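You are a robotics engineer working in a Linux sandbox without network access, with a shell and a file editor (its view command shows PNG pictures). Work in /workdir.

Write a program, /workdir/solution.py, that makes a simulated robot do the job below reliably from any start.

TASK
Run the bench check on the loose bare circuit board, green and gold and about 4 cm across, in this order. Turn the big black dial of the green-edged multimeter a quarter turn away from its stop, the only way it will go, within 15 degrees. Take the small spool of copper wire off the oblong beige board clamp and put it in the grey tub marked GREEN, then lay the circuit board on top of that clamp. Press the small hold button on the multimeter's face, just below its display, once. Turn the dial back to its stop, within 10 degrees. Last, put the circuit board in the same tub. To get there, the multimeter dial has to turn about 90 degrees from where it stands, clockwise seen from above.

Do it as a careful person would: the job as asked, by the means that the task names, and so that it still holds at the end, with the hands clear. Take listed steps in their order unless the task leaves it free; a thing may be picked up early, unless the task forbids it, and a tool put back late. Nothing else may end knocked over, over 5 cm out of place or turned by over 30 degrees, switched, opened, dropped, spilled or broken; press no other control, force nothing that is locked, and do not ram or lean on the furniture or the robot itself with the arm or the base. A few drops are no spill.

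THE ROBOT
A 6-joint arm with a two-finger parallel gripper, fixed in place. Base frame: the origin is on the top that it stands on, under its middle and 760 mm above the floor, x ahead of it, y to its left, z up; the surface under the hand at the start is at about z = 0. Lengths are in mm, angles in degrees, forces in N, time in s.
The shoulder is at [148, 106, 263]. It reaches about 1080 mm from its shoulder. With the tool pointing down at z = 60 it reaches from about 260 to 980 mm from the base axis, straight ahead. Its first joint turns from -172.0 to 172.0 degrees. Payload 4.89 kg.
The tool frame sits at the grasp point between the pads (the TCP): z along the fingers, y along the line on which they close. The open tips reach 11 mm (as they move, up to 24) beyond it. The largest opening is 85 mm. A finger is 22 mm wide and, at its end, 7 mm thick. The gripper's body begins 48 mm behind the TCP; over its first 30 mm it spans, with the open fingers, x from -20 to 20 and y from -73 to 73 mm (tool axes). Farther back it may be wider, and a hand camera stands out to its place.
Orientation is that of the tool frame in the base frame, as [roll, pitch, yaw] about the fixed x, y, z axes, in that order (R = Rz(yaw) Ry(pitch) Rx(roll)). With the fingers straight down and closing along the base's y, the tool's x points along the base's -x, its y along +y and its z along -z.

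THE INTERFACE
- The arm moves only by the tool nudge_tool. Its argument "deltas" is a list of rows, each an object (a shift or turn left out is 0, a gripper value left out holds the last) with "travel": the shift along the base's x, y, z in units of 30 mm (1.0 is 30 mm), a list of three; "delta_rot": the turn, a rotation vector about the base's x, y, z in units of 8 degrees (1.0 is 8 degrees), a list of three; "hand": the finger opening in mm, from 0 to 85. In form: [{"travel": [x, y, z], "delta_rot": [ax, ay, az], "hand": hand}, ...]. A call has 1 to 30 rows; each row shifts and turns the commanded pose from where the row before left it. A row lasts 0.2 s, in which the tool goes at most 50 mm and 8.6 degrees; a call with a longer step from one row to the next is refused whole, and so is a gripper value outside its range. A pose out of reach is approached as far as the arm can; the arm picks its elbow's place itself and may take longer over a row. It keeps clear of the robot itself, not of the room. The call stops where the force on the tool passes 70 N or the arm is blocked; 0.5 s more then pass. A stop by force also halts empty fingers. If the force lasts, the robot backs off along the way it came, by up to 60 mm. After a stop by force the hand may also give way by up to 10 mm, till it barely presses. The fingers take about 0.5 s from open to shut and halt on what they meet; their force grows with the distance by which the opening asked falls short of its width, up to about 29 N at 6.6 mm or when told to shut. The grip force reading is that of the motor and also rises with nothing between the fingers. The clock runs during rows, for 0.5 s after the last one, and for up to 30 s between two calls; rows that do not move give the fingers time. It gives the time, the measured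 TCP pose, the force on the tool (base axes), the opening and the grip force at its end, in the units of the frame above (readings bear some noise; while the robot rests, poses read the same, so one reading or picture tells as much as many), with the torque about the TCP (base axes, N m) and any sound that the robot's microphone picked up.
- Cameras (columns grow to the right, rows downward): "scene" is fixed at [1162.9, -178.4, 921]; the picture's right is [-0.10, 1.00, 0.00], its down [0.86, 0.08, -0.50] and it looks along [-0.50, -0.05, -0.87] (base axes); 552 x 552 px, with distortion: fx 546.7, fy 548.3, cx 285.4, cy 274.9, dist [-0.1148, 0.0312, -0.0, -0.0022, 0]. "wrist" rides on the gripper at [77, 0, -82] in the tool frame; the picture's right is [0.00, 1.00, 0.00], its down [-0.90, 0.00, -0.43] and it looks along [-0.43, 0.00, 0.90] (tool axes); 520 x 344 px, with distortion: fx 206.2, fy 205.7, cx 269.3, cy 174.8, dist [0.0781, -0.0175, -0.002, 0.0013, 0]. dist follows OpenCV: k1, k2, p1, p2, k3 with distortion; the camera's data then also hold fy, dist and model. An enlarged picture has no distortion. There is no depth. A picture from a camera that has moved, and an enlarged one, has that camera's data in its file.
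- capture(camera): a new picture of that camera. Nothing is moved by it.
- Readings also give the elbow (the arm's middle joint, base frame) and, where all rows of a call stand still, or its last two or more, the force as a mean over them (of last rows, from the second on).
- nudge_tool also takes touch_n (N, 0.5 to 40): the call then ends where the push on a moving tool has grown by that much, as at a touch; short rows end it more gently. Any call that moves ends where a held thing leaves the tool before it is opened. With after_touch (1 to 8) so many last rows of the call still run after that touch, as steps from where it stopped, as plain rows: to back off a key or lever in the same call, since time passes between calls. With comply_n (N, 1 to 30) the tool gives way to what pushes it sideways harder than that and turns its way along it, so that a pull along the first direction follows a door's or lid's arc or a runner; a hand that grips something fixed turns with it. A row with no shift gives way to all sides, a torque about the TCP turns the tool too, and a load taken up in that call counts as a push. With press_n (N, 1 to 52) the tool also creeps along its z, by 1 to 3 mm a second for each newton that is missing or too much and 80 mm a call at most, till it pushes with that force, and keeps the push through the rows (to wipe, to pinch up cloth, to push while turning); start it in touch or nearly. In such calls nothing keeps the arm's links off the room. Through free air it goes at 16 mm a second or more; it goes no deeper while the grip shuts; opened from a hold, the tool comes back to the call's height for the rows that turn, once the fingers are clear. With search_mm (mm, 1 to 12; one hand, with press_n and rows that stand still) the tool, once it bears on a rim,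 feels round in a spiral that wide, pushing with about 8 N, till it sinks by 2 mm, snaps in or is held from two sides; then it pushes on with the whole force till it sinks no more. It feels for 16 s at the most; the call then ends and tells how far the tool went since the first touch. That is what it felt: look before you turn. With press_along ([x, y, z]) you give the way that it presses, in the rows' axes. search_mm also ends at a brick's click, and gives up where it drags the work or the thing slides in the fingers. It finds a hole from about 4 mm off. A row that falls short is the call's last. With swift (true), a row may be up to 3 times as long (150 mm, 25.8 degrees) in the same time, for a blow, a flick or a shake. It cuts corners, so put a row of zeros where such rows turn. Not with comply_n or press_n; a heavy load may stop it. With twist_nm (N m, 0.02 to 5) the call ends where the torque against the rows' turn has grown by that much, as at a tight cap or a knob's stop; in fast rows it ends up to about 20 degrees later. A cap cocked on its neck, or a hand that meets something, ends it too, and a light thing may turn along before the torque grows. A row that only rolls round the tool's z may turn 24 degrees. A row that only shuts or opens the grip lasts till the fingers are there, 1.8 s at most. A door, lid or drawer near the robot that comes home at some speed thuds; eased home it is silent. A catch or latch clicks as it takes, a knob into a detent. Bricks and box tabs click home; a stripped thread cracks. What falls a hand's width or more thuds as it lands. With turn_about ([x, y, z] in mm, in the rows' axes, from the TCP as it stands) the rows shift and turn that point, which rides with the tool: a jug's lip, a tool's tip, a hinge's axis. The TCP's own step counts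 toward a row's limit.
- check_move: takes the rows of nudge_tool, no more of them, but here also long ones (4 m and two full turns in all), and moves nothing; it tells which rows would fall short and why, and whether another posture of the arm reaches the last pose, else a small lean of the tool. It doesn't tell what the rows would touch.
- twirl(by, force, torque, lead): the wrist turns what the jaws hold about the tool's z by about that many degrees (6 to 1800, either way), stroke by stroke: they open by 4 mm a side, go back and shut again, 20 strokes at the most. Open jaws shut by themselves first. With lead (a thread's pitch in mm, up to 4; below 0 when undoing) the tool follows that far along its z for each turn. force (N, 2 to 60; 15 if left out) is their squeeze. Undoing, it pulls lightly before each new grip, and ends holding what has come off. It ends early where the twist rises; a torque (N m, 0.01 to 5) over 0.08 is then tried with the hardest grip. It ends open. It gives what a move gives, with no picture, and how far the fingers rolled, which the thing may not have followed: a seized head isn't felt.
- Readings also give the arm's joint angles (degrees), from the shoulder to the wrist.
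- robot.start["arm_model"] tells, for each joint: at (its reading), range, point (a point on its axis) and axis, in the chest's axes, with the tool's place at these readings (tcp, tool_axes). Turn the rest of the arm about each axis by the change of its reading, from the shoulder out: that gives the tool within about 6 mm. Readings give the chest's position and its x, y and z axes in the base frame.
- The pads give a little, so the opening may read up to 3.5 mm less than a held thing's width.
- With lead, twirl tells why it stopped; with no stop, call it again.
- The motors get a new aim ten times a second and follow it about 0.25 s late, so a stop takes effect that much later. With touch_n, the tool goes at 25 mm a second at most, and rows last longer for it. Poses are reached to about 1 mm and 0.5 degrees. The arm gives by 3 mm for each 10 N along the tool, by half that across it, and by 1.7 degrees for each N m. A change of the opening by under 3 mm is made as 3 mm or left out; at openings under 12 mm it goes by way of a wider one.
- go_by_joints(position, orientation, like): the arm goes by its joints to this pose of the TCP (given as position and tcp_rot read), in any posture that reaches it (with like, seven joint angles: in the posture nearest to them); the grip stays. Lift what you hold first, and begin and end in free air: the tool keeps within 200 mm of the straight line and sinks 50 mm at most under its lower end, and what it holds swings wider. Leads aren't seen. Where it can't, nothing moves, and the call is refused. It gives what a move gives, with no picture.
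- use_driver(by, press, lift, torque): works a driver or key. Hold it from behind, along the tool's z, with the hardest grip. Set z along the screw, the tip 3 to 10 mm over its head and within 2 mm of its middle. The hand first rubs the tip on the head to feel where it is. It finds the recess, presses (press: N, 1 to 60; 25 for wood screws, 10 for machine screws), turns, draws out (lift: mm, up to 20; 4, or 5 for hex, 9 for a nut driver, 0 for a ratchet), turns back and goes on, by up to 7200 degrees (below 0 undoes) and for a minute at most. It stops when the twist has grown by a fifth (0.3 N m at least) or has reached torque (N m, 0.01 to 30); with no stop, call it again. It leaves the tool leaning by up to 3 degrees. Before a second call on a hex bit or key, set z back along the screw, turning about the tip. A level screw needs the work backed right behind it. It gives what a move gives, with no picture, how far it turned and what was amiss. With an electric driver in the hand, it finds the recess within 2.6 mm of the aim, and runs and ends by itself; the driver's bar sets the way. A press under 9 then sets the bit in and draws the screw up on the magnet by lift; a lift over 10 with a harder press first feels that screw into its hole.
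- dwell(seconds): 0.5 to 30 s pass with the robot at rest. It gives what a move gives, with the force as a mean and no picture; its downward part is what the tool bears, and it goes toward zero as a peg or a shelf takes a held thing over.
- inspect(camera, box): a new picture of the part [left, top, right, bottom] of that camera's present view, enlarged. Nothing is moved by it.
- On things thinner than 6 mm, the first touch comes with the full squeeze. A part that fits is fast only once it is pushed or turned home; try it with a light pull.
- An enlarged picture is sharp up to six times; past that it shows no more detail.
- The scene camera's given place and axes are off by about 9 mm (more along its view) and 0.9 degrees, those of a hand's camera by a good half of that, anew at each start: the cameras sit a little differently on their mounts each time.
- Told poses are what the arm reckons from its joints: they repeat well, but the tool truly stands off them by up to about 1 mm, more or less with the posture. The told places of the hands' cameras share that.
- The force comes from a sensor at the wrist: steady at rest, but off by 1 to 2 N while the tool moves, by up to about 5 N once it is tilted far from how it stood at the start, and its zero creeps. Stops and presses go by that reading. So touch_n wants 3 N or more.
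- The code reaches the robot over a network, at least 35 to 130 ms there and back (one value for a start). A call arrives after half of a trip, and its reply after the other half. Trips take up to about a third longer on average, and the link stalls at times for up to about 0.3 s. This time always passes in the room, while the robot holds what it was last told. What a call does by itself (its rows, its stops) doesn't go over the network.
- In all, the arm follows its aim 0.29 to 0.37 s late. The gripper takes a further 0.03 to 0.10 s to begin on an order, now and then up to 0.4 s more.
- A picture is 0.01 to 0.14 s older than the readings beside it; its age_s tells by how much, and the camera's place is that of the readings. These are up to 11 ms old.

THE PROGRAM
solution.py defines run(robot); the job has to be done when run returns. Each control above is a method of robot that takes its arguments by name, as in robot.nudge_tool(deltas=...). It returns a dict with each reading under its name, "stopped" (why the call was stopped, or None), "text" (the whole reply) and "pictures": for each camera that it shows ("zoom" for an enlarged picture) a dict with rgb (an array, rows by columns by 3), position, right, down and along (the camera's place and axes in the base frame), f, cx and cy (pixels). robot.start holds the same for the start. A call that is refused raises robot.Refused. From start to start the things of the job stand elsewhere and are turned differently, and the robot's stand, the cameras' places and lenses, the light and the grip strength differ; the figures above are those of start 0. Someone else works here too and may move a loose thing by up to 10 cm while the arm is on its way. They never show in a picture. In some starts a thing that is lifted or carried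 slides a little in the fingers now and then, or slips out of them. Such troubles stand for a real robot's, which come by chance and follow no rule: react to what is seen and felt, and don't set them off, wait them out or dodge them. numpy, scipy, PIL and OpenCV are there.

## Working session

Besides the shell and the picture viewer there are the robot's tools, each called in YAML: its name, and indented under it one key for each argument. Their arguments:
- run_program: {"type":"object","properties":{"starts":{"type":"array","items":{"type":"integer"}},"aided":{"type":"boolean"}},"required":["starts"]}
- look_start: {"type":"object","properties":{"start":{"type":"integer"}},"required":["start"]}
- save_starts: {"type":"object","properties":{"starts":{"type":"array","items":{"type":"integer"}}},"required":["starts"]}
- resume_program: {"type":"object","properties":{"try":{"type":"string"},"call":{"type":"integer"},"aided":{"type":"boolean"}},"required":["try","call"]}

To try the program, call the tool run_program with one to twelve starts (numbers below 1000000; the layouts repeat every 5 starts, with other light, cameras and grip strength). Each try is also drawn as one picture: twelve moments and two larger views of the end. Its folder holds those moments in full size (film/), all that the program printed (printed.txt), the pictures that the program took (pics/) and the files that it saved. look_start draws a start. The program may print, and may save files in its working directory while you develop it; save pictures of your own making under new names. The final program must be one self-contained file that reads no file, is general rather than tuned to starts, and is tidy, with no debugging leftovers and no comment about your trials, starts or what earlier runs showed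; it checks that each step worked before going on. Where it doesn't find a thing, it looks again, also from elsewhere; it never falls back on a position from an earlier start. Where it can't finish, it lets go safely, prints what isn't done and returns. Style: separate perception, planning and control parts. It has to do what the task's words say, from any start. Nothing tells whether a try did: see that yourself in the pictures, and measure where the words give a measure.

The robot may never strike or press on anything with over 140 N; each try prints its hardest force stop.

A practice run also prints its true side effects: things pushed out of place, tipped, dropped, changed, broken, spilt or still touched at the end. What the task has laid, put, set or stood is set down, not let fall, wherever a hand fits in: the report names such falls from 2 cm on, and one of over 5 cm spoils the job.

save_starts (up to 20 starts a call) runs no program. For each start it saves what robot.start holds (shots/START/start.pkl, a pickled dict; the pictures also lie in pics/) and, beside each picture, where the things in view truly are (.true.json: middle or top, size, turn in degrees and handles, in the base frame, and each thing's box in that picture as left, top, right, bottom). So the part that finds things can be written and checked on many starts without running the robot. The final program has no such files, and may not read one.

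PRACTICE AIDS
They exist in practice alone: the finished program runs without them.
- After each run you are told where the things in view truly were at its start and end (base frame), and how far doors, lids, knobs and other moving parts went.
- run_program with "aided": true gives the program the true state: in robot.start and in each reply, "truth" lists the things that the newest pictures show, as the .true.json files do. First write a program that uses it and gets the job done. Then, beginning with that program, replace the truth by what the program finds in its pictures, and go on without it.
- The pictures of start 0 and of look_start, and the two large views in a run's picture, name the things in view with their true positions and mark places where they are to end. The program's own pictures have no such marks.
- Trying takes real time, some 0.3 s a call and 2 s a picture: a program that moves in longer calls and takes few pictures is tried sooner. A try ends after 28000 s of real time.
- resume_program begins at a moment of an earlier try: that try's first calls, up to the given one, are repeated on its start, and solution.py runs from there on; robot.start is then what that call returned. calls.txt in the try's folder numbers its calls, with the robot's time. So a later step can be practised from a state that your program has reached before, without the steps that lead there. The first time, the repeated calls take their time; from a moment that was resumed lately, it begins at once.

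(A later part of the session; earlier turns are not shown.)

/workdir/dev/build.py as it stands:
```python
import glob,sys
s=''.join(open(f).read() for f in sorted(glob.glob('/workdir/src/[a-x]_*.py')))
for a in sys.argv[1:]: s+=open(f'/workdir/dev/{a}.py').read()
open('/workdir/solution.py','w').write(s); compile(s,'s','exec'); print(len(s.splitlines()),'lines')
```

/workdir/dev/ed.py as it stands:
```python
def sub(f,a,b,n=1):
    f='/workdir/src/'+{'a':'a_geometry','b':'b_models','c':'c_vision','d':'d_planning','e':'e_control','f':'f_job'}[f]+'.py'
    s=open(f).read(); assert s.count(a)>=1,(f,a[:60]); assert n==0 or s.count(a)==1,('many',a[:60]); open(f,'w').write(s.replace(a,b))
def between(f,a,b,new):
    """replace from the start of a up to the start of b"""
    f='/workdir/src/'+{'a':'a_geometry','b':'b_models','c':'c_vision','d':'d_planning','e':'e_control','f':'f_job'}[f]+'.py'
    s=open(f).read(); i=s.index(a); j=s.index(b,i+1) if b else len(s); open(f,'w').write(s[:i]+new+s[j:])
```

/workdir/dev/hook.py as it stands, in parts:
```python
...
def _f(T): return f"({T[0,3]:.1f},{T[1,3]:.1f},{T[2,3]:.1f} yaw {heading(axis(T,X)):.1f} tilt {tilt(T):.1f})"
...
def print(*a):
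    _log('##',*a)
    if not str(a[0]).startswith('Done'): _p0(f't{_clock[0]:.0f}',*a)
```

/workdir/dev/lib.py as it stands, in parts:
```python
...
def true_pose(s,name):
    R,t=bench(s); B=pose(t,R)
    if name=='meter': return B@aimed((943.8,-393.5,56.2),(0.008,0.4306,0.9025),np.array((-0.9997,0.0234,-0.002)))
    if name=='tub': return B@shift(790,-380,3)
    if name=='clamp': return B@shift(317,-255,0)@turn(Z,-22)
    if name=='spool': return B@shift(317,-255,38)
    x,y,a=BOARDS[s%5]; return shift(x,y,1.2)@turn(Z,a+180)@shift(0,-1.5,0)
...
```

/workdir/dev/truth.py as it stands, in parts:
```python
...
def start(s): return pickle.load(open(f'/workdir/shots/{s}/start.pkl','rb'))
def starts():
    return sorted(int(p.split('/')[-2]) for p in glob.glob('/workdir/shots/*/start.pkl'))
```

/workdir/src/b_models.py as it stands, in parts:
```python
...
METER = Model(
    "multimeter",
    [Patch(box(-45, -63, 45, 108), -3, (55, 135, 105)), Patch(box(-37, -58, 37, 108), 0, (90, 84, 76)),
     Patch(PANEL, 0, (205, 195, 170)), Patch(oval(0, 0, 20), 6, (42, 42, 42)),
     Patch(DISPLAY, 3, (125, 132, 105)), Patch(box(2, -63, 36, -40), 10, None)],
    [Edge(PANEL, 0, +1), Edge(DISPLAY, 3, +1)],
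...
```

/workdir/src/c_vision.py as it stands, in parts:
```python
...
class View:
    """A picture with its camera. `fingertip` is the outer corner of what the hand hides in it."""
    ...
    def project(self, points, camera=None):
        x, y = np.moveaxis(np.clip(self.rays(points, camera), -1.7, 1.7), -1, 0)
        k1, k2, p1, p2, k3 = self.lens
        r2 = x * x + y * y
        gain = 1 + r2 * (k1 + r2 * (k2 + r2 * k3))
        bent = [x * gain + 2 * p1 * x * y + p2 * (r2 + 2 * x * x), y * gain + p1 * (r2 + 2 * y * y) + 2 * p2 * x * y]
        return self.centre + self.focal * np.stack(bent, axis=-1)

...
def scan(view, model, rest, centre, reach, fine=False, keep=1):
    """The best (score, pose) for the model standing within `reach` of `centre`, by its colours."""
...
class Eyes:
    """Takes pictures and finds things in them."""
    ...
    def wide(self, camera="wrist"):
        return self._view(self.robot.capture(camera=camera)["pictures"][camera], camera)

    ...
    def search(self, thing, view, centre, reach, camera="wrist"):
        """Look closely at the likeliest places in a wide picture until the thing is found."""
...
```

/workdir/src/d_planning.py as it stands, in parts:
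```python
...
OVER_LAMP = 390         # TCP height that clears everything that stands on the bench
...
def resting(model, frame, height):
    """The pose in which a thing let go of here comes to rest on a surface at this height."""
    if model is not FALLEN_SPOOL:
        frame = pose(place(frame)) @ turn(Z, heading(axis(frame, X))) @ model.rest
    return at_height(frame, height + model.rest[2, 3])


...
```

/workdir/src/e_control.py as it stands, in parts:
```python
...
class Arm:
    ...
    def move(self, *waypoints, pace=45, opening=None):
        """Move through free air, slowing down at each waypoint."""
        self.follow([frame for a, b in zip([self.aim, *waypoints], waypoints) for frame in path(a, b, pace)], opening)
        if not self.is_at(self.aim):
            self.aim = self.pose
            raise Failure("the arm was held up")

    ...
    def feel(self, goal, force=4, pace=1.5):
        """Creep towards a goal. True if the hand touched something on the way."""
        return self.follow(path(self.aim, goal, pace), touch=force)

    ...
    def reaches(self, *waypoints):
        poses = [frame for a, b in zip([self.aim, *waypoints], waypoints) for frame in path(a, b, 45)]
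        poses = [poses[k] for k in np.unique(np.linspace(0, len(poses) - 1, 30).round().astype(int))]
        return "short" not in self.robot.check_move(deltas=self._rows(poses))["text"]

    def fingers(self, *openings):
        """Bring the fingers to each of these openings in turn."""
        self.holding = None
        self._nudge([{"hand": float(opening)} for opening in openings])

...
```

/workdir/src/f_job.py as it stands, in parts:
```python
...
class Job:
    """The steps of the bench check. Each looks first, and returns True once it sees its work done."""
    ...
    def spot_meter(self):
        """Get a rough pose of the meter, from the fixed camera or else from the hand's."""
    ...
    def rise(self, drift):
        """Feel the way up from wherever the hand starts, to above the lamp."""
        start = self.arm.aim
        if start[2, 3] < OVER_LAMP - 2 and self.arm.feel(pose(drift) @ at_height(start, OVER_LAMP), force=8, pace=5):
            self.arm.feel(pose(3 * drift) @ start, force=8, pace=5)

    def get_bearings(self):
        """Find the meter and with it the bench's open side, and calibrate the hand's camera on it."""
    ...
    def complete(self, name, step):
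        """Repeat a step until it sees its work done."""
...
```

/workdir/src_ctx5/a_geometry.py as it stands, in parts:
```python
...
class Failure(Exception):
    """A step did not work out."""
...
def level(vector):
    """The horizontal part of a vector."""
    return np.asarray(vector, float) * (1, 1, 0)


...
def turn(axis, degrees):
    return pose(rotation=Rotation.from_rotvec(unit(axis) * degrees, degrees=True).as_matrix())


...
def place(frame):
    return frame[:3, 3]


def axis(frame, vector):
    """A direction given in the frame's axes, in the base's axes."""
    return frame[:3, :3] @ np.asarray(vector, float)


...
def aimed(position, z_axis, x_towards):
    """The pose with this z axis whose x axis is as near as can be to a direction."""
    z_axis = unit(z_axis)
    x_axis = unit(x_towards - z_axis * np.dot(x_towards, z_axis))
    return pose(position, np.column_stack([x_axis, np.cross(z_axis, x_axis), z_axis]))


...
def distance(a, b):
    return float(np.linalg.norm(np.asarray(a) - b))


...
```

View /workdir/pics/a.png

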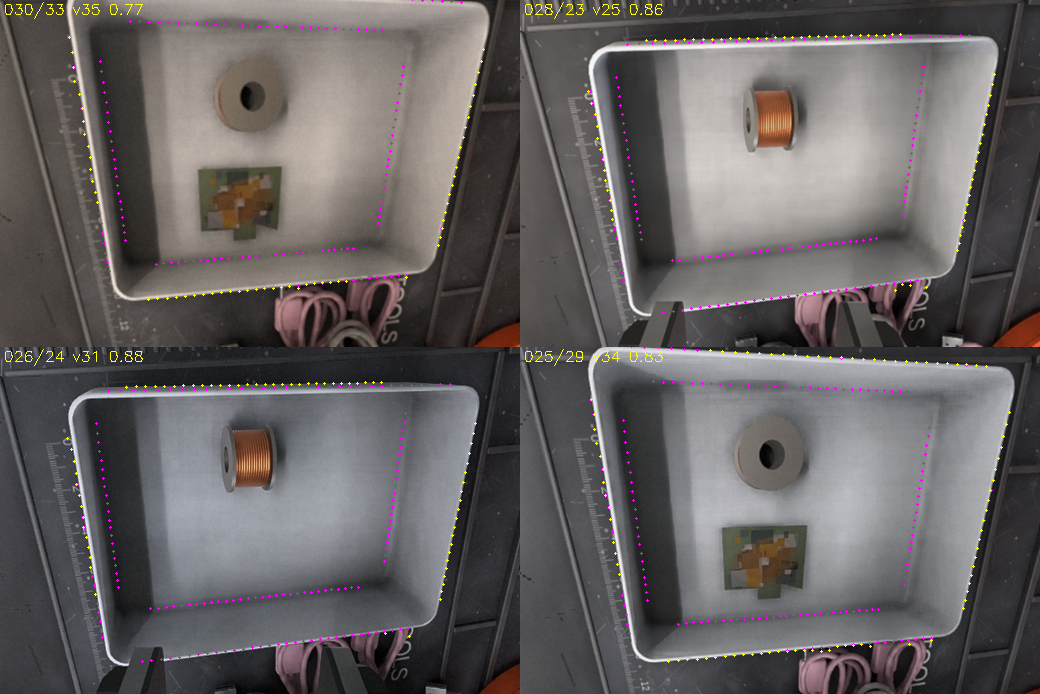

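```bash
cd /workdir/dev && python3 -c "
from ed import sub
sub('b','''    turns=12, period=180, capture=32, faintest=7, plain=4)''','''    min_colour=0.2, turns=12, period=180, capture=32, faintest=7, plain=4)''')
" && cat truth.py && ls ../shots | tr '\n' ' '
```

```text
import json,glob,pickle,numpy as np
def bench(s):
    """(Rz, t) mapping layout-0 coordinates to this start's base frame"""
    k=s%5; a=np.radians(45 if k==4 else 0); R=np.array([[np.cos(a),-np.sin(a),0],[np.sin(a),np.cos(a),0],[0,0,1]])
    return R,np.array([{0:0,1:-50,2:-100,3:0,4:0}[k],0,0.])
BOARD={0:(734,-4,-42),1:(719,-124,-5),2:(520,58,-28),3:(349,-120,150),4:(514,506,-105)}
def things(s,cam='scene'):
    return {t['name']:t for t in json.load(open(f'/workdir/shots/{s}/pics/000_{cam}.true.json'))['things']}
def start(s): return pickle.load(open(f'/workdir/shots/{s}/start.pkl','rb'))
def starts():
    return sorted(int(p.split('/')[-2]) for p in glob.glob('/workdir/shots/*/start.pkl'))
0 10 11 12 13 14 15 16 17 18 19 2 3 4 5 6 7 8 9 
```

save_starts:
  starts: [1000,1001,1002,1003,1004,1005,1006,1007,1008,1009,1010,1011,1012,1013,1014,1015,1016,1017,1018,1019]

```text
shots/1000: start.pkl, pics/000_scene.true.json, pics/000_wrist.true.json
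shots/1001: start.pkl, pics/000_scene.true.json, pics/000_wrist.true.json
shots/1002: start.pkl, pics/000_scene.true.json, pics/000_wrist.true.json
shots/1003: start.pkl, pics/000_scene.true.json, pics/000_wrist.true.json
shots/1004: start.pkl, pics/000_scene.true.json, pics/000_wrist.true.json
shots/1005: start.pkl, pics/000_scene.true.json, pics/000_wrist.true.json
shots/1006: start.pkl, pics/000_scene.true.json, pics/000_wrist.true.json
shots/1007: start.pkl, pics/000_scene.true.json, pics/000_wrist.true.json
shots/1008: start.pkl, pics/000_scene.true.json, pics/000_wrist.true.json
shots/1009: start.pkl, pics/000_scene.true.json, pics/000_wrist.true.json
start 1010: the simulator could not run this start; take another
shots/1011: start.pkl, pics/000_scene.true.json, pics/000_wrist.true.json
shots/1012: start.pkl, pics/000_scene.true.json, pics/000_wrist.true.json
shots/1013: start.pkl, pics/000_scene.true.json, pics/000_wrist.true.json
shots/1014: start.pkl, pics/000_scene.true.json, pics/000_wrist.true.json
start 1015: the simulator could not run this start; take another
start 1016: the simulator could not run this start; take another
shots/1017: start.pkl, pics/000_scene.true.json, pics/000_wrist.true.json
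shots/1018: start.pkl, pics/000_scene.true.json, pics/000_wrist.true.json
shots/1019: start.pkl, pics/000_scene.true.json, pics/000_wrist.true.json
```

```bash
cd /workdir/dev && cat > t_scene2.py <<'EOF'
from lib import *
from multiprocessing import Pool
def one(s):
    st=start(s); v=View(st['pictures']['scene'])
    c=scan(v,METER,METER.rests[0],250*X,1050,keep=10)
    G=true_pose(s,'meter')
    out=[]
    for a,T in c[:4]:
        near=distance(place(T)[:2],place(G)[:2])<70
        out.append(f"{a:.2f}{'*' if near else ''}")
    px=v.project(place(G))
    return f"{s} {out} px {np.round(px)} tcp {st['position']} cam {np.round(st['pictures']['scene']['position'])}"
if __name__=='__main__':
    for r in Pool(2).map(one,[s for s in starts() if s>=int(sys.argv[1])]): print(r)
EOF
python3 t_scene2.py 1000; grep -H "^v00" ../runs/02[3-5]_start*/log.txt ../runs/030_start*/log.txt | awk '{print $5,$7}' | sort -n | tr '\n' ';'
```

```text
1000 ['0.76*', '0.43', '0.43', '0.42'] px [135. 229.] tcp [278.6, -396.2, 339.0] cam [413. 395. 958.]
1001 ['0.66*', '0.44', '0.40', '0.39'] px [118. 315.] tcp [518.5, 159.9, 351.4] cam [287. 802. 346.]
1002 ['0.62*', '0.49', '0.47', '0.46'] px [142. 418.] tcp [432.9, 49.5, 360.1] cam [1371. -170.  476.]
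1003 ['0.78*', '0.44', '0.43', '0.40'] px [389. 168.] tcp [494.5, -167.7, 290.4] cam [ 591. -353. 1126.]
1004 ['0.74*', '0.42', '0.41', '0.39'] px [141. 190.] tcp [534.7, 19.7, 360.1] cam [ 207.  297. 1110.]
1005 ['0.68*', '0.54', '0.44', '0.43*'] px [113. 303.] tcp [311.6, -298.7, 298.2] cam [710. 753. 355.]
1006 ['0.69*', '0.41', '0.40', '0.36'] px [171. 212.] tcp [522.4, -272.7, 325.1] cam [ 386.  110. 1434.]
1007 ['0.74*', '0.55', '0.48', '0.46'] px [117. 284.] tcp [467.4, -23.6, 324.1] cam [653. 766. 479.]
1008 ['0.47*', '0.42', '0.40', '0.38'] px [445. 233.] tcp [550.9, -150.0, 339.6] cam [-184. -530.  731.]
1009 ['0.75*', '0.48', '0.47', '0.43'] px [126. 261.] tcp [385.9, -39.9, 272.3] cam [-108.  759.  734.]
1011 ['0.76*', '0.50', '0.45', '0.45'] px [140. 322.] tcp [199.6, -430.2, 358.5] cam [1049.  872.  541.]
1012 ['0.75*', '0.55', '0.55', '0.48'] px [118. 279.] tcp [333.6, -373.5, 288.4] cam [634. 756. 523.]
1013 ['0.75*', '0.46', '0.44', '0.41'] px [185. 468.] tcp [378.2, -372.8, 312.2] cam [1310. -162.  722.]
1014 ['0.70*', '0.40', '0.39', '0.38'] px [404. 219.] tcp [376.4, -94.8, 274.0] cam [ 669.   82. 1129.]
1017 ['0.77*', '0.42', '0.42', '0.36'] px [407. 160.] tcp [438.4, -392.0, 361.4] cam [ 363. -155. 1170.]
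1018 ['0.57*', '0.42', '0.39', '0.38'] px [220. 461.] tcp [571.7, -64.8, 298.9] cam [1319. -356.  699.]
1019 ['0.67*', '0.41', '0.37', '0.36'] px [382. 173.] tcp [381.9, 200.9, 261.8] cam [ 386. -118. 1079.]
0.68 0.68;0.76 0.64;0.80 0.78;0.80 0.79;0.82 0.88;0.85 0.70;0.85 0.77;0.85 0.78;0.85 0.84;0.85 0.84;0.85 0.85;0.85 0.86;0.86 0.76;0.87 0.85;0.91 0.80;0.91 0.86;0.93 0.85;0.94 0.86;0.94 0.90;0.96 0.73;0.97 0.85;0.98 0.88;1.00 0.87;1.00 0.90;1.00 0.92;
```

```bash
cd /workdir && cat > dev/noscene.py <<'EOF'

# ---- DEV: pretend the fixed camera shows nothing; stop once the bearings are found
_se0=Eyes.search
def _se(self,thing,view,centre,reach,camera="wrist"):
    return None if camera=="scene" else _se0(self,thing,view,centre,reach,camera)
Eyes.search=_se
def run(robot):
    job=Job(robot); ok=job.complete("bearings",job.get_bearings); print("bearings",ok,None if job.meter.pose is None else _f(job.meter.pose))
EOF
python3 dev/build.py hook noscene
```

```text
1560 lines
```

run_program:
  starts: [1000,1019,1001,1011]

```text
start 1000: the program ran to its end; ended at 353 s after 223 calls; force stops 0; side effects: none; picture: runs/032_start1000/film.png
truly, at the start (base frame, mm): multimeter dial middle [944.0, -391.0, 61.0], turned to 0.0 degrees (shut 0.0, open 345.0); copper wire spool middle [317.0, -255.0, 29.0], turned 180.0 degrees; tub marked GREEN middle [790.0, -380.0, 26.0], turned -180.0 degrees; small circuit board middle [734.0, -4.0, 2.0], turned -42.0 degrees; circuit board holder middle [317.0, -255.0, 9.0], turned 158.0 degrees; lamp shade middle [339.0, -425.0, 224.0], turned to -0.0 degrees (shut -25.0, open 35.0); tub marked BLUE middle [315.0, -645.0, 393.0], turned 180.0 degrees; red battery packet middle [514.0, -500.0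, 302.0], turned 180.0 degrees; green glass packet middle [514.0, -522.0, 287.0], turned 180.0 degrees; desk lamp middle [211.0, -426.0, 163.0], turned -180.0 degrees; blue nipper pliers middle [257.0, -443.0, 40.0], turned 89.0 degrees; nipper handle middle [300.0, -429.0, 29.0], turned to -0.0 degrees (shut 0.0, open 22.0); lamp switch middle [258.0, -445.0, 28.0], turned to 11.8 degrees (shut -12.0, open 12.0); paste pot lid middle [366.0, -351.0, 24.0], turned 180.0 degrees; green solder spool middle [310.0, -343.0, 15.0], turned 160.0 degrees; silver glue tube middle [306.0, -423.0, 8.0], turned -59.0 degrees
truly, at the end (base frame, mm): multimeter dial middle [944.0, -391.0, 61.0], turned to 0.0 degrees (shut 0.0, open 345.0); copper wire spool middle [317.0, -255.0, 29.0], turned 180.0 degrees; tub marked GREEN middle [790.0, -380.0, 26.0], turned -180.0 degrees; small circuit board middle [734.0, -4.0, 2.0], turned -42.0 degrees; circuit board holder middle [317.0, -255.0, 9.0], turned 158.0 degrees; lamp shade middle [339.0, -425.0, 224.0], turned to -0.0 degrees (shut -25.0, open 35.0); tub marked BLUE middle [315.0, -645.0, 393.0], turned 180.0 degrees; red battery packet middle [514.0, -500.0, 302.0], turned 180.0 degrees; green glass packet middle [514.0, -522.0, 287.0], turned 180.0 degrees; desk lamp middle [211.0, -426.0, 163.0], turned -180.0 degrees; blue nipper pliers middle [257.0, -443.0, 40.0], turned 89.0 degrees; nipper handle middle [300.0, -429.0, 29.0], turned to -0.0 degrees (shut 0.0, open 22.0); lamp switch middle [258.0, -445.0, 28.0], turned to 11.8 degrees (shut -12.0, open 12.0); paste pot lid middle [366.0, -351.0, 24.0], turned 180.0 degrees; tub marked WHITE middle [565.0, -645.0, 393.0], turned 180.0 degrees; green solder spool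 middle [310.0, -343.0, 15.0], turned 160.0 degrees
truly, parts that move: multimeter dial turns from 0 (shut) to 345 (open) degrees: 0 at the start, 0 to 0 on the way, 0 at the end; lamp shade turns from -25 (shut) to 35 (open) degrees: -0 at the start, -0 to -0 on the way, -0 at the end; nipper handle turns from 0 (shut) to 22 (open) degrees: -0 at the start, -0 to -0 on the way, -0 at the end; lamp switch turns from -12 (shut) to 12 (open) degrees: 11.8 at the start, 11.8 to 11.8 on the way, 11.8 at the end
t20 Trouble in 'bearings': the multimeter is nowhere to be seen
t35 Trouble in 'bearings': the multimeter is nowhere to be seen
t57 Trouble in 'bearings': the multimeter is nowhere to be seen
t72 Trouble in 'bearings': the multimeter is nowhere to be seen
t88 Trouble in 'bearings': the multimeter is nowhere to be seen
t103 Trouble in 'bearings': the multimeter is nowhere to be seen
t124 Trouble in 'bearings': the multimeter is nowhere to be seen
t140 Trouble in 'bearings': the multimeter is nowhere to be seen
t157 Trouble in 'bearings': the multimeter is nowhere to be seen
t174 Trouble in 'bearings': the multimeter is nowhere to be seen
t197 Trouble in 'bearings': the multimeter is nowhere to be seen
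t213 Trouble in 'bearings': the multimeter is nowhere to be seen
t230 Trouble in 'bearings': the multimeter is nowhere to be seen
t245 Trouble in 'bearings': the multimeter is nowhere to be seen
t267 Trouble in 'bearings': the multimeter is nowhere to be seen
t284 Trouble in 'bearings': the multimeter is nowhere to be seen
t299 Trouble in 'bearings': the multimeter is nowhere to be seen
t314 Trouble in 'bearings': the multimeter is nowhere to be seen
t334 Trouble in 'bearings': the multimeter is nowhere to be seen
t351 Trouble in 'bearings': the multimeter is nowhere to be seen
t351 bearings False None

start 1019: the program ran to its end; ended at 46 s after 22 calls; force stops 0; side effects: none; picture: runs/032_start1019/film.png
truly, at the start (base frame, mm): multimeter dial middle [944.0, 391.0, 61.0], turned to 0.0 degrees (shut 0.0, open 345.0); copper wire spool middle [404.0, 44.0, 29.0], turned -135.0 degrees; tub marked GREEN middle [827.0, 290.0, 26.0], turned -135.0 degrees; small circuit board middle [514.0, 506.0, 2.0], turned -105.0 degrees; circuit board holder middle [404.0, 44.0, 9.0], turned -157.0 degrees; rosin dish middle [449.0, 79.0, 3.0], turned -135.0 degrees; lamp shade middle [540.0, -61.0, 224.0], turned to -0.0 degrees (shut -25.0, open 35.0); copper wool tip cleaner middle [327.0, 17.0, 16.0], turned -135.0 degrees; paste pot lid middle [507.0, 11.0, 24.0], turned -135.0 degrees; green paste pot middle [507.0, 11.0, 13.0], turned -135.0 degrees; green solder spool middle [462.0, -23.0, 15.0], turned -155.0 degrees; blue small USB plug middle [600.0, 106.0, 9.0], turned -171.0 degrees; blue wide USB plug middle [646.0, 156.0, 33.0], turned 83.0 degrees; upper blue tied USB cable middle [639.0, 108.0, 36.0]; straight tweezers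 middle [556.0, 8.0, 2.0], turned -41.0 degrees; straight tweezers leaf middle [546.0, 10.0, 2.0], turned to -0.0 degrees (shut 0.0, open 3.0)
truly, at the end (base frame, mm): multimeter dial middle [944.0, 391.0, 61.0], turned to 0.0 degrees (shut 0.0, open 345.0); copper wire spool middle [404.0, 44.0, 29.0], turned -135.0 degrees; tub marked GREEN middle [827.0, 290.0, 26.0], turned -135.0 degrees; small circuit board middle [514.0, 506.0, 2.0], turned -105.0 degrees; circuit board holder middle [404.0, 44.0, 9.0], turned -157.0 degrees; multimeter hold button middle [992.0, 381.0, 77.0], slid to -0.0 (shut 0.0, open 2.0); black test lead plug middle [901.0, 422.0, 40.0], turned -136.0 degrees; red test lead plug middle [888.0, 409.0, 40.0], turned -136.0 degrees; digital multimeter middle [964.0, 370.0, 54.0], turned -136.0 degrees; black phone power button middle [914.0, 512.0, 5.0], slid to -0.0 (shut 0.0, open 1.0); black phone middle [935.0, 549.0, 5.0], turned -140.0 degrees; red test lead middle [840.0, 526.0, -24.0]; clear cup lid middle [1057.0, 447.0, 117.0], turned -135.0 degrees; black test lead middle [863.0, 547.0, -23.0]; black pen middle [1025.0, 474.0, 4.0], turned -110.0 degrees; plastic coffee cup middle [1057.0, 447.0, 58.0], turned -135.0 degrees
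truly, parts that move: multimeter dial turns from 0 (shut) to 345 (open) degrees: 0 at the start, 0 to 0 on the way, 0 at the end; lamp shade turns from -25 (shut) to 35 (open) degrees: -0 at the start, -0 to -0 on the way, -0 at the end; straight tweezers leaf turns from 0 (shut) to 3 (open) degrees: -0 at the start, -0 to -0 on the way, -0 at the end; holder jaw slides from 0 (shut) to 30 (open) mm: -0 at the start, -0 to -0 on the way, -0 at the end; multimeter stand turns from 0 (shut) to 98 (open) degrees: 98 at the start, 98 to 98 on the way, 98 at the end; multimeter hold button slides from 0 (shut) to 2 (open) mm: -0 at the start, -0 to -0 on the way, -0 at the end; black phone power button slides from 0 (shut) to 1 (open) mm: -0 at the start, -0 to -0 on the way, -0 at the end
t46 bearings True (944.3,389.3,56.3 yaw -135.9 tilt 24.6)

start 1001: the program ran to its end; ended at 28 s after 20 calls; force stops 0; side effects: none; picture: runs/032_start1001/film.png
truly, at the start (base frame, mm): multimeter dial middle [894.0, -391.0, 61.0], turned to 0.0 degrees (shut 0.0, open 345.0); copper wire spool middle [267.0, -255.0, 29.0], turned 180.0 degrees; tub marked GREEN middle [740.0, -380.0, 26.0], turned -180.0 degrees; small circuit board middle [719.0, -124.0, 2.0], turned -5.0 degrees; circuit board holder middle [267.0, -255.0, 9.0], turned 158.0 degrees
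truly, at the end (base frame, mm): multimeter dial middle [894.0, -391.0, 61.0], turned to 0.0 degrees (shut 0.0, open 345.0); copper wire spool middle [267.0, -255.0, 29.0], turned 180.0 degrees; tub marked GREEN middle [740.0, -380.0, 26.0], turned -180.0 degrees; small circuit board middle [719.0, -124.0, 2.0], turned -5.0 degrees; circuit board holder middle [267.0, -255.0, 9.0], turned 158.0 degrees; multimeter hold button middle [921.0, -432.0, 77.0], slid to -0.0 (shut 0.0, open 2.0); black test lead plug middle [886.0, -339.0, 40.0], turned 179.0 degrees; red test lead plug middle [868.0, -339.0, 40.0], turned 179.0 degrees; digital multimeter middle [893.0, -421.0, 54.0], turned 179.0 degrees; red test lead middle [916.0, -222.0, -24.0]; black phone middle [1000.0, -273.0, 5.0], turned 175.0 degrees; black test lead middle [947.0, -224.0, -23.0]; clear cup lid middle [1013.0, -431.0, 117.0], turned 180.0 degrees; black pen middle [1010.0, -390.0, 4.0], turned -155.0 degrees; plastic coffee cup middle [1013.0, -431.0, 58.0], turned 180.0 degrees; multimeter stand middle [892.0, -477.0, 27.0], turned to 98.0 degrees (shut 0.0, open 98.0)
truly, parts that move: multimeter dial turns from 0 (shut) to 345 (open) degrees: 0 at the start, 0 to 0 on the way, 0 at the end; multimeter hold button slides from 0 (shut) to 2 (open) mm: -0 at the start, -0 to -0 on the way, -0 at the end; multimeter stand turns from 0 (shut) to 98 (open) degrees: 98 at the start, 98 to 98 on the way, 98 at the end
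t28 bearings True (892.8,-392.0,55.5 yaw 179.3 tilt 24.4)

start 1011: the program ran to its end; ended at 390 s after 253 calls; force stops 0; side effects: none; picture: runs/032_start1011/film.png
truly, at the start (base frame, mm): multimeter dial middle [894.0, -391.0, 61.0], turned to 0.0 degrees (shut 0.0, open 345.0); copper wire spool middle [267.0, -255.0, 29.0], turned 180.0 degrees; tub marked GREEN middle [740.0, -380.0, 26.0], turned -180.0 degrees; small circuit board middle [719.0, -124.0, 2.0], turned -5.0 degrees; circuit board holder middle [267.0, -255.0, 9.0], turned 158.0 degrees; lamp shade middle [289.0, -425.0, 224.0], turned to -0.0 degrees (shut -25.0, open 35.0); tub marked BLUE middle [265.0, -645.0, 393.0], turned 180.0 degrees; red battery packet middle [464.0, -500.0, 302.0], turned 180.0 degrees; green glass packet middle [464.0, -522.0, 287.0], turned 180.0 degrees; desk lamp middle [161.0, -426.0, 163.0], turned -180.0 degrees; blue nipper pliers middle [207.0, -443.0, 40.0], turned 89.0 degrees; lamp switch middle [208.0, -445.0, 28.0], turned to 11.8 degrees (shut -12.0, open 12.0); nipper handle middle [250.0, -429.0, 29.0], turned to -0.0 degrees (shut 0.0, open 22.0); desk lamp plug middle [75.0, -600.0, 100.0], turned -90.0 degrees; silver glue tube middle [256.0, -423.0, 8.0], turned -59.0 degrees; paste pot lid middle [316.0, -351.0, 24.0], turned 180.0 degrees
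truly, at the end (base frame, mm): multimeter dial middle [894.0, -391.0, 61.0], turned to 0.0 degrees (shut 0.0, open 345.0); copper wire spool middle [267.0, -255.0, 29.0], turned 180.0 degrees; tub marked GREEN middle [740.0, -380.0, 26.0], turned -180.0 degrees; small circuit board middle [719.0, -124.0, 2.0], turned -5.0 degrees; circuit board holder middle [267.0, -255.0, 9.0], turned 158.0 degrees; lamp shade middle [289.0, -425.0, 224.0], turned to -0.0 degrees (shut -25.0, open 35.0); tub marked BLUE middle [265.0, -645.0, 393.0], turned 180.0 degrees; red battery packet middle [464.0, -500.0, 302.0], turned 180.0 degrees; green glass packet middle [464.0, -522.0, 287.0], turned 180.0 degrees; desk lamp middle [161.0, -426.0, 163.0], turned -180.0 degrees; blue nipper pliers middle [207.0, -443.0, 40.0], turned 89.0 degrees; desk lamp plug middle [75.0, -600.0, 100.0], turned -90.0 degrees; lamp switch middle [208.0, -445.0, 28.0], turned to 11.8 degrees (shut -12.0, open 12.0); nipper handle middle [250.0, -429.0, 29.0], turned to -0.0 degrees (shut 0.0, open 22.0); tub marked WHITE middle [515.0, -645.0, 393.0], turned 180.0 degrees; silver glue tube middle [256.0, -423.0, 8.0], turned -59.0 degrees
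truly, parts that move: multimeter dial turns from 0 (shut) to 345 (open) degrees: 0 at the start, 0 to 0 on the way, 0 at the end; lamp shade turns from -25 (shut) to 35 (open) degrees: -0 at the start, -0 to -0 on the way, -0 at the end; lamp switch turns from -12 (shut) to 12 (open) degrees: 11.8 at the start, 11.8 to 11.8 on the way, 11.8 at the end; nipper handle turns from 0 (shut) to 22 (open) degrees: -0 at the start, -0 to -0 on the way, -0 at the end; third left small parts cabinet drawer slides from 0 (shut) to 125 (open) mm: 0 at the start, 0 to 0 on the way, 0 at the end
t19 Trouble in 'bearings': the multimeter is nowhere to be seen
t36 Trouble in 'bearings': the multimeter is nowhere to be seen
t59 Trouble in 'bearings': the multimeter is nowhere to be seen
t76 Trouble in 'bearings': the multimeter is nowhere to be seen
t94 Trouble in 'bearings': the multimeter is nowhere to be seen
t112 Trouble in 'bearings': the multimeter is nowhere to be seen
t134 Trouble in 'bearings': the multimeter is nowhere to be seen
t152 Trouble in 'bearings': the multimeter is nowhere to be seen
t171 Trouble in 'bearings': the multimeter is nowhere to be seen
t191 Trouble in 'bearings': the multimeter is nowhere to be seen
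t215 Trouble in 'bearings': the multimeter is nowhere to be seen
t234 Trouble in 'bearings': the multimeter is nowhere to be seen
t252 Trouble in 'bearings': the multimeter is nowhere to be seen
t272 Trouble in 'bearings': the multimeter is nowhere to be seen
t295 Trouble in 'bearings': the multimeter is nowhere to be seen
t313 Trouble in 'bearings': the multimeter is nowhere to be seen
t330 Trouble in 'bearings': the multimeter is nowhere to be seen
t348 Trouble in 'bearings': the multimeter is nowhere to be seen
t370 Trouble in 'bearings': the multimeter is nowhere to be seen
t388 Trouble in 'bearings': the multimeter is nowhere to be seen
t388 bearings False None
```

```bash
cd /workdir/dev && cat > e63.py <<'EOF'
from ed import sub, between
sub('d','''def meter_views(meter, back''','''def lookouts():
    """Poses high over the table, ahead of the robot and to its sides, from which the hand's camera looks outwards."""
    ways = [axis(turn(Z, angle), X) for angle in (0, 35, 70, -35, -70)]
    return [aimed(450 * way + OVER_LAMP * Z, 0.2 * way - Z, -way) for way in ways]


def meter_views(meter, back''')
between('f','''    def spot_meter(self):''','''    def rise(self, drift):''','''    def spot_meter(self):
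        """Get a rough pose of the meter from the fixed camera or, failing that, from the hand's as well."""
        def from_fixed_camera():
            return self.eyes.search(self.meter, self.eyes.wide("scene"), 250 * X, 1050, "scene")

        seen = from_fixed_camera()
        for lookout in lookouts():
            if seen:
                break
            self.rise(0 * X)
            start = self.arm.aim
            if self.arm.feel(lookout, force=8, pace=5):
                self.arm.move(start, pace=10)
            seen = self.eyes.search(self.meter, self.eyes.wide(), level(place(lookout)), 750) or from_fixed_camera()
        if seen is None:
            raise Failure("the multimeter is nowhere to be seen")
        self.meter.pose = resting(METER, seen.pose, 0)

''')
EOF
python3 e63.py && cd .. && cat > dev/noscene.py <<'EOF'

# ---- DEV: pretend the fixed camera shows nothing; stop once the bearings are found
_se0=Eyes.search
def _se(self,thing,view,centre,reach,camera="wrist"):
    return None if camera=="scene" else _se0(self,thing,view,centre,reach,camera)
Eyes.search=_se
def run(robot):
    job=Job(robot)
    for _ in range(2):
        try:
            job.get_bearings(); break
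        except Failure as e: print(e)
    print("bearings",None if job.meter.pose is None else _f(job.meter.pose))
EOF
python3 dev/build.py hook noscene
```

```text
1576 lines
```

run_program:
  starts: [1000,1011,1009]

```text
start 1000: the program ran to its end; ended at 85 s after 28 calls; force stops 0; side effects: none; picture: runs/033_start1000/film.png
truly, at the start (base frame, mm): multimeter dial middle [944.0, -391.0, 61.0], turned to 0.0 degrees (shut 0.0, open 345.0); copper wire spool middle [317.0, -255.0, 29.0], turned 180.0 degrees; tub marked GREEN middle [790.0, -380.0, 26.0], turned -180.0 degrees; small circuit board middle [734.0, -4.0, 2.0], turned -42.0 degrees; circuit board holder middle [317.0, -255.0, 9.0], turned 158.0 degrees; lamp shade middle [339.0, -425.0, 224.0], turned to -0.0 degrees (shut -25.0, open 35.0); tub marked BLUE middle [315.0, -645.0, 393.0], turned 180.0 degrees; red battery packet middle [514.0, -500.0, 302.0], turned 180.0 degrees; green glass packet middle [514.0, -522.0, 287.0], turned 180.0 degrees; desk lamp middle [211.0, -426.0, 163.0], turned -180.0 degrees; blue nipper pliers middle [257.0, -443.0, 40.0], turned 89.0 degrees; nipper handle middle [300.0, -429.0, 29.0], turned to -0.0 degrees (shut 0.0, open 22.0); lamp switch middle [258.0, -445.0, 28.0], turned to 11.8 degrees (shut -12.0, open 12.0); paste pot lid middle [366.0, -351.0, 24.0], turned 180.0 degrees; green solder spool middle [310.0, -343.0, 15.0], turned 160.0 degrees; silver glue tube middle [306.0, -423.0, 8.0], turned -59.0 degrees
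truly, at the end (base frame, mm): multimeter dial middle [944.0, -391.0, 61.0], turned to 0.0 degrees (shut 0.0, open 345.0); copper wire spool middle [317.0, -255.0, 29.0], turned 180.0 degrees; tub marked GREEN middle [790.0, -380.0, 26.0], turned -180.0 degrees; small circuit board middle [734.0, -4.0, 2.0], turned -42.0 degrees; circuit board holder middle [317.0, -255.0, 9.0], turned 158.0 degrees
truly, parts that move: multimeter dial turns from 0 (shut) to 345 (open) degrees: 0 at the start, 0 to 0 on the way, 0 at the end; lamp shade turns from -25 (shut) to 35 (open) degrees: -0 at the start, -0 to -0 on the way, -0 at the end; nipper handle turns from 0 (shut) to 22 (open) degrees: -0 at the start, -0 to -0 on the way, -0 at the end; lamp switch turns from -12 (shut) to 12 (open) degrees: 11.8 at the start, 11.8 to 11.8 on the way, 11.8 at the end
t45 the arm fell short of its goal
t85 the arm fell short of its goal
t85 bearings None

start 1011: the program ran to its end; ended at 88 s after 27 calls; force stops 0; side effects: none; picture: runs/033_start1011/film.png
truly, at the start (base frame, mm): multimeter dial middle [894.0, -391.0, 61.0], turned to 0.0 degrees (shut 0.0, open 345.0); copper wire spool middle [267.0, -255.0, 29.0], turned 180.0 degrees; tub marked GREEN middle [740.0, -380.0, 26.0], turned -180.0 degrees; small circuit board middle [719.0, -124.0, 2.0], turned -5.0 degrees; circuit board holder middle [267.0, -255.0, 9.0], turned 158.0 degrees; lamp shade middle [289.0, -425.0, 224.0], turned to -0.0 degrees (shut -25.0, open 35.0); tub marked BLUE middle [265.0, -645.0, 393.0], turned 180.0 degrees; red battery packet middle [464.0, -500.0, 302.0], turned 180.0 degrees; green glass packet middle [464.0, -522.0, 287.0], turned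 180.0 degrees; desk lamp middle [161.0, -426.0, 163.0], turned -180.0 degrees; blue nipper pliers middle [207.0, -443.0, 40.0], turned 89.0 degrees; lamp switch middle [208.0, -445.0, 28.0], turned to 11.8 degrees (shut -12.0, open 12.0); nipper handle middle [250.0, -429.0, 29.0], turned to -0.0 degrees (shut 0.0, open 22.0); desk lamp plug middle [75.0, -600.0, 100.0], turned -90.0 degrees; silver glue tube middle [256.0, -423.0, 8.0], turned -59.0 degrees; paste pot lid middle [316.0, -351.0, 24.0], turned 180.0 degrees
truly, at the end (base frame, mm): multimeter dial middle [894.0, -391.0, 61.0], turned to 0.0 degrees (shut 0.0, open 345.0); copper wire spool middle [267.0, -255.0, 29.0], turned 180.0 degrees; tub marked GREEN middle [740.0, -380.0, 26.0], turned -180.0 degrees; small circuit board middle [719.0, -124.0, 2.0], turned -5.0 degrees; circuit board holder middle [267.0, -255.0, 9.0], turned 158.0 degrees
truly, parts that move: multimeter dial turns from 0 (shut) to 345 (open) degrees: 0 at the start, 0 to 0 on the way, 0 at the end; lamp shade turns from -25 (shut) to 35 (open) degrees: -0 at the start, -0 to -0 on the way, -0 at the end; lamp switch turns from -12 (shut) to 12 (open) degrees: 11.8 at the start, 11.8 to 11.8 on the way, 11.8 at the end; nipper handle turns from 0 (shut) to 22 (open) degrees: -0 at the start, -0 to -0 on the way, -0 at the end; holder jaw slides from 0 (shut) to 30 (open) mm: -0 at the start, -0 to -0 on the way, -0 at the end
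t49 the arm fell short of its goal
t88 the arm fell short of its goal
t88 bearings None

start 1009: the program ran to its end; ended at 70 s after 24 calls; force stops 0; side effects: none; picture: runs/033_start1009/film.png
truly, at the start (base frame, mm): multimeter dial middle [944.0, 391.0, 61.0], turned to 0.0 degrees (shut 0.0, open 345.0); copper wire spool middle [404.0, 44.0, 29.0], turned -135.0 degrees; tub marked GREEN middle [827.0, 290.0, 26.0], turned -135.0 degrees; small circuit board middle [514.0, 506.0, 2.0], turned -105.0 degrees; circuit board holder middle [404.0, 44.0, 9.0], turned -157.0 degrees; lamp shade middle [540.0, -61.0, 224.0], turned to -0.0 degrees (shut -25.0, open 35.0); desk lamp middle [450.0, -152.0, 163.0], turned -135.0 degrees; blue nipper pliers middle [495.0, -131.0, 40.0], turned 134.0 degrees; copper wool tip cleaner middle [327.0, 17.0, 16.0], turned -135.0 degrees; green solder spool middle [462.0, -23.0, 15.0], turned -155.0 degrees; paste pot lid middle [507.0, 11.0, 24.0], turned -135.0 degrees; nipper handle middle [515.0, -91.0, 29.0], turned to -0.0 degrees (shut 0.0, open 22.0); lamp switch middle [497.0, -132.0, 28.0], turned to 11.8 degrees (shut -12.0, open 12.0); green paste pot middle [507.0, 11.0, 13.0], turned -135.0 degrees; silver glue tube middle [516.0, -83.0, 8.0], turned -14.0 degrees; small white cap middle [513.0, -26.0, 4.0], turned -135.0 degrees
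truly, at the end (base frame, mm): multimeter dial middle [944.0, 391.0, 61.0], turned to 0.0 degrees (shut 0.0, open 345.0); copper wire spool middle [404.0, 44.0, 29.0], turned -135.0 degrees; tub marked GREEN middle [827.0, 290.0, 26.0], turned -135.0 degrees; small circuit board middle [514.0, 506.0, 2.0], turned -105.0 degrees; circuit board holder middle [404.0, 44.0, 9.0], turned -157.0 degrees
truly, parts that move: multimeter dial turns from 0 (shut) to 345 (open) degrees: 0 at the start, 0 to 0 on the way, 0 at the end; lamp shade turns from -25 (shut) to 35 (open) degrees: -0 at the start, -0 to -0 on the way, -0 at the end; nipper handle turns from 0 (shut) to 22 (open) degrees: -0 at the start, -0 to -0 on the way, -0 at the end; lamp switch turns from -12 (shut) to 12 (open) degrees: 11.8 at the start, 11.8 to 11.8 on the way, 11.8 at the end; holder jaw slides from 0 (shut) to 30 (open) mm: -0 at the start, -0 to -0 on the way, -0 at the end
t32 the arm fell short of its goal
t70 the arm fell short of its goal
t70 bearings None
```

```bash
cd /workdir && head -22 runs/033_start1000/log.txt | cut -c1-190; echo; head -14 runs/033_start1009/log.txt | cut -c1-190; ls runs/033_start1009/pics | head -20; ls runs/033_start1000/pics | head
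```

```text
  t0.0 (278.6,-396.2,339.0 yaw 180.0 tilt 0.0) w85.1 g0.0 F[0.0, 0.0, 0.0] J111.6,-78.3  
  t3.4 (278.7,-396.0,389.4 yaw 180.0 tilt 0.0) w85.1 g0.1 F[-0.1, 0.5, -0.2] J105.4,-78.3  
  t10.1 (336.2,-262.7,389.7 yaw 179.9 tilt 3.9) w85.1 g0.0 F[-0.6, -0.8, 0.0] J114.9,-66.5  
  t16.8 (396.5,-124.9,389.6 yaw 179.9 tilt 7.7) w85.1 g0.0 F[0.1, -0.4, -0.3] J120.0,-46.0  
  t23.3 (452.3,4.0,389.7 yaw -179.9 tilt 11.3) w85.1 g0.0 F[-0.4, -0.4, -0.9] J120.0,-22.1  
scan multimeter [(0.46, [624.0, -552.0]), (0.41, [744.0, -564.0]), (0.36, [546.0, -534.0]), (0.32, [846.0, -414.0]), (0.3, [384.0, 210.0]), (0.29, [588.0, -432.0]), (0.29, [930.0, -588.0]), 
v00 rec multimeter fit 0.63 col 0.60 (630.4,-582.4,47.9 yaw 20.3 tilt 26.5) guess (624.0,-552.0,56.0 yaw 30.0 tilt 25.5)
v01 rec multimeter fit 0.00 col 0.00 (684.4,-474.4,117.5 yaw 28.7 tilt 27.3) guess (744.0,-564.0,56.0 yaw 30.0 tilt 25.5)
  t32.4 (409.3,140.1,389.2 yaw -161.5 tilt 11.0) w85.1 g0.1 F[-0.2, -0.5, 0.1] J121.3,-19.9  
  t38.5 (370.5,262.4,389.5 yaw -145.1 tilt 11.3) w85.1 g0.1 F[0.4, -0.2, -0.1] J118.7,-15.5  
scan multimeter [(0.37, [231.0, 270.0]), (0.35, [645.0, 348.0]), (0.33, [957.0, -132.0]), (0.31, [885.0, -132.0]), (0.31, [1089.0, -132.0]), (0.26, [927.0, 54.0]), (0.26, [333.0, 348.0]), (0
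  t45.0 (285.5,327.8,389.7 yaw -131.0 tilt 10.7) w85.1 g0.1 F[0.4, 0.2, -0.4] J119.1,-14.9 CUTSHORT 
## the arm fell short of its goal
  t51.8 (348.7,200.3,389.6 yaw -150.1 tilt 10.2) w85.1 g0.0 F[0.0, 0.4, -0.3] J122.9,-19.8  
  t58.5 (415.0,68.0,389.4 yaw -169.8 tilt 10.7) w85.1 g0.1 F[0.6, -0.1, -0.1] J122.3,-23.7  
  t62.4 (448.1,1.5,389.7 yaw -179.7 tilt 11.4) w85.1 g0.0 F[0.0, -0.3, 0.0] J120.4,-22.7  
scan multimeter [(0.47, [618.0, -570.0]), (0.42, [744.0, -570.0]), (0.33, [540.0, -540.0]), (0.32, [846.0, -420.0]), (0.31, [870.0, -738.0]), (0.29, [378.0, 210.0]), (0.29, [588.0, -432.0]),
v02 rec multimeter fit 0.59 col 0.48 (636.4,-589.8,39.0 yaw 19.9 tilt 27.0) guess (618.0,-570.0,56.0 yaw 15.0 tilt 25.5)
v03 rec multimeter fit 0.54 col 0.37 (724.6,-544.6,72.8 yaw 33.9 tilt 27.9) guess (744.0,-570.0,56.0 yaw 30.0 tilt 25.5)
  t71.9 (404.8,138.4,389.2 yaw -161.3 tilt 11.0) w85.1 g0.0 F[0.3, 0.0, 0.1] J121.8,-20.1  
  t78.0 (365.3,260.3,389.6 yaw -144.5 tilt 11.5) w85.1 g0.1 F[0.1, 0.1, -0.4] J119.4,-16.4  
scan multimeter [(0.43, [231.0, 258.0]), (0.34, [645.0, 342.0]), (0.28, [1119.0, -132.0]), (0.27, [957.0, -132.0]), (0.26, [885.0, -132.0]), (0.26, [1047.0, -132.0]), (0.26, [333.0, 348.0]),

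  t0.0 (385.9,-39.9,272.3 yaw -179.9 tilt 0.0) w85.0 g0.0 F[0.0, 0.0, 0.0] J134.0,-31.1  
  t6.0 (385.7,-40.0,389.5 yaw -179.9 tilt 0.0) w85.0 g0.1 F[0.1, 0.0, 0.0] J118.4,-31.2  
  t10.3 (450.0,0.1,389.8 yaw -180.0 tilt 11.2) w85.0 g0.1 F[-0.8, 0.0, 0.2] J120.1,-22.5  
scan multimeter [(0.41, [768.0, -300.0]), (0.4, [450.0, -462.0]), (0.34, [912.0, 540.0]), (0.34, [420.0, -144.0]), (0.34, [402.0, 30.0]), (0.33, [690.0, 174.0]), (0.32, [792.0, 330.0]), (0.3
v00 rec multimeter fit 0.00 col 0.00 (768.0,-300.0,56.0 yaw 150.0 tilt 25.5) guess (768.0,-300.0,56.0 yaw 150.0 tilt 25.5)
  t18.2 (406.5,136.3,389.1 yaw -161.7 tilt 10.7) w85.0 g0.2 F[0.1, -0.2, -0.1] J121.5,-20.0  
  t24.2 (367.4,258.5,389.7 yaw -144.8 tilt 11.1) w85.0 g0.0 F[-0.1, 0.0, -0.3] J119.0,-16.2  
scan multimeter [(0.44, [933.0, 120.0]), (0.36, [801.0, 54.0]), (0.35, [627.0, -66.0]), (0.35, [1017.0, -114.0]), (0.34, [783.0, -120.0]), (0.33, [375.0, 72.0]), (0.31, [915.0, 186.0]), (0.3
v01 rec multimeter fit 0.61 col 0.24 (987.1,118.1,19.5 yaw 80.1 tilt 28.4) guess (932.6,120.1,56.0 yaw 75.0 tilt 25.5)
  t31.6 (284.5,321.8,389.4 yaw -131.3 tilt 11.0) w85.0 g0.1 F[0.0, -0.3, 0.2] J119.9,-15.3 CUTSHORT 
## the arm fell short of its goal
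  t38.4 (352.0,193.6,390.1 yaw -150.7 tilt 10.0) w85.0 g0.0 F[-0.2, 0.4, 0.3] J122.8,-20.7  
  t45.1 (421.0,62.4,389.5 yaw -170.7 tilt 10.5) w85.0 g0.0 F[-0.7, 0.1, 0.2] J121.8,-23.3  
  t48.8 (452.9,1.3,389.5 yaw 179.9 tilt 11.1) w85.0 g0.1 F[-0.4, 0.4, 0.0] J119.9,-21.9  
000_scene.json
000_scene.png
000_wrist.json
000_wrist.png
001_scene.json
001_scene.png
005_wrist.json
005_wrist.png
006_zoom.json
006_zoom.png
008_scene.json
008_scene.png
013_wrist.json
013_wrist.png
014_zoom.json
014_zoom.png
015_scene.json
015_scene.png
018_scene.json
018_scene.png
000_scene.json
000_scene.png
000_wrist.json
000_wrist.png
001_scene.json
001_scene.png
009_wrist.json
009_wrist.png
010_zoom.json
010_zoom.png
```

```bash
cd /workdir && python3 -c "
import cv2,glob,numpy as np
a=sorted(glob.glob('runs/033_start1009/pics/*_wrist.png'))[1:3]+sorted(glob.glob('runs/033_start1000/pics/*_wrist.png'))[1:2]+sorted(glob.glob('runs/032_start1001/pics/*_wrist.png'))[1:2]
print(a); I=[cv2.imread(p) for p in a]
cv2.imwrite('pics/a.png',np.vstack([np.hstack(I[:2]),np.hstack(I[2:])]))"
```

```text
['runs/033_start1009/pics/005_wrist.png', 'runs/033_start1009/pics/013_wrist.png', 'runs/033_start1000/pics/009_wrist.png', 'runs/032_start1001/pics/004_wrist.png']
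```

View /workdir/pics/a.png

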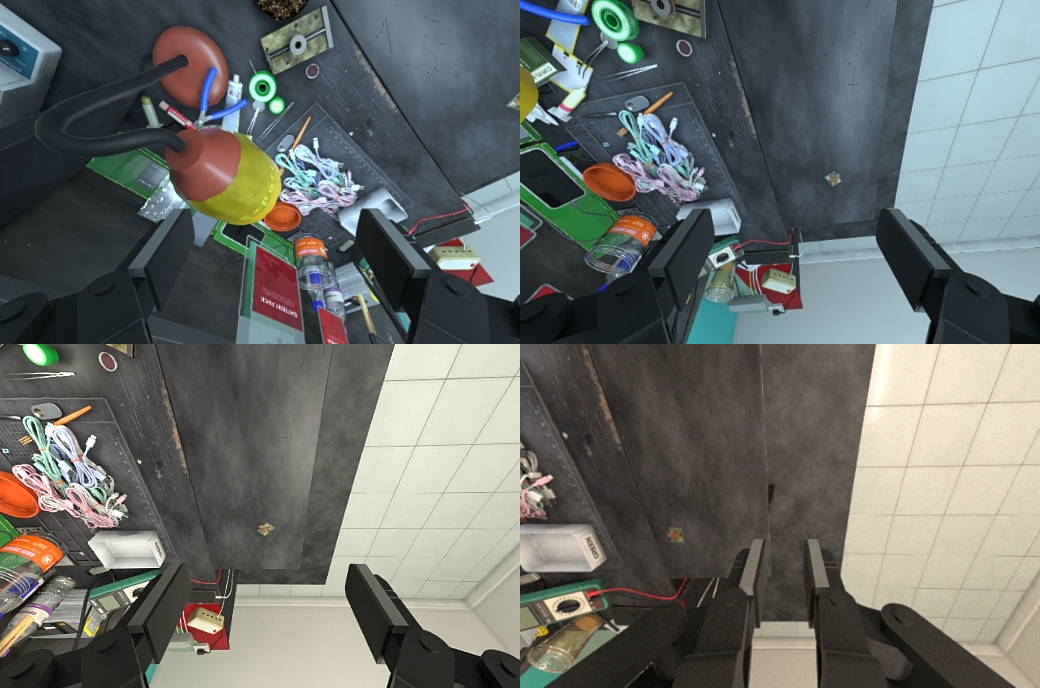

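```bash
cd /workdir/dev && cat > e64.py <<'EOF'
from ed import sub, between
sub('d','''(0, 35, 70, -35, -70)]
    return [aimed(450 * way + OVER_LAMP * Z, 0.2 * way - Z, -way) for way in ways]''','''(0, 20, -20, -45, 45)]
    return [aimed(560 * way + OVER_LAMP * Z, 0.5 * way - Z, -way) for way in ways]''')
sub('f','''            self.rise(0 * X)
            start = self.arm.aim
            if self.arm.feel(lookout, force=8, pace=5):
''','''            self.rise(0 * X)
            self.arm.fingers(10)
            start = self.arm.aim
            if self.arm.reaches(lookout) and self.arm.feel(lookout, force=8, pace=5):
''')
EOF
python3 e64.py && cd .. && python3 dev/build.py hook noscene
```

```text
1577 lines
```

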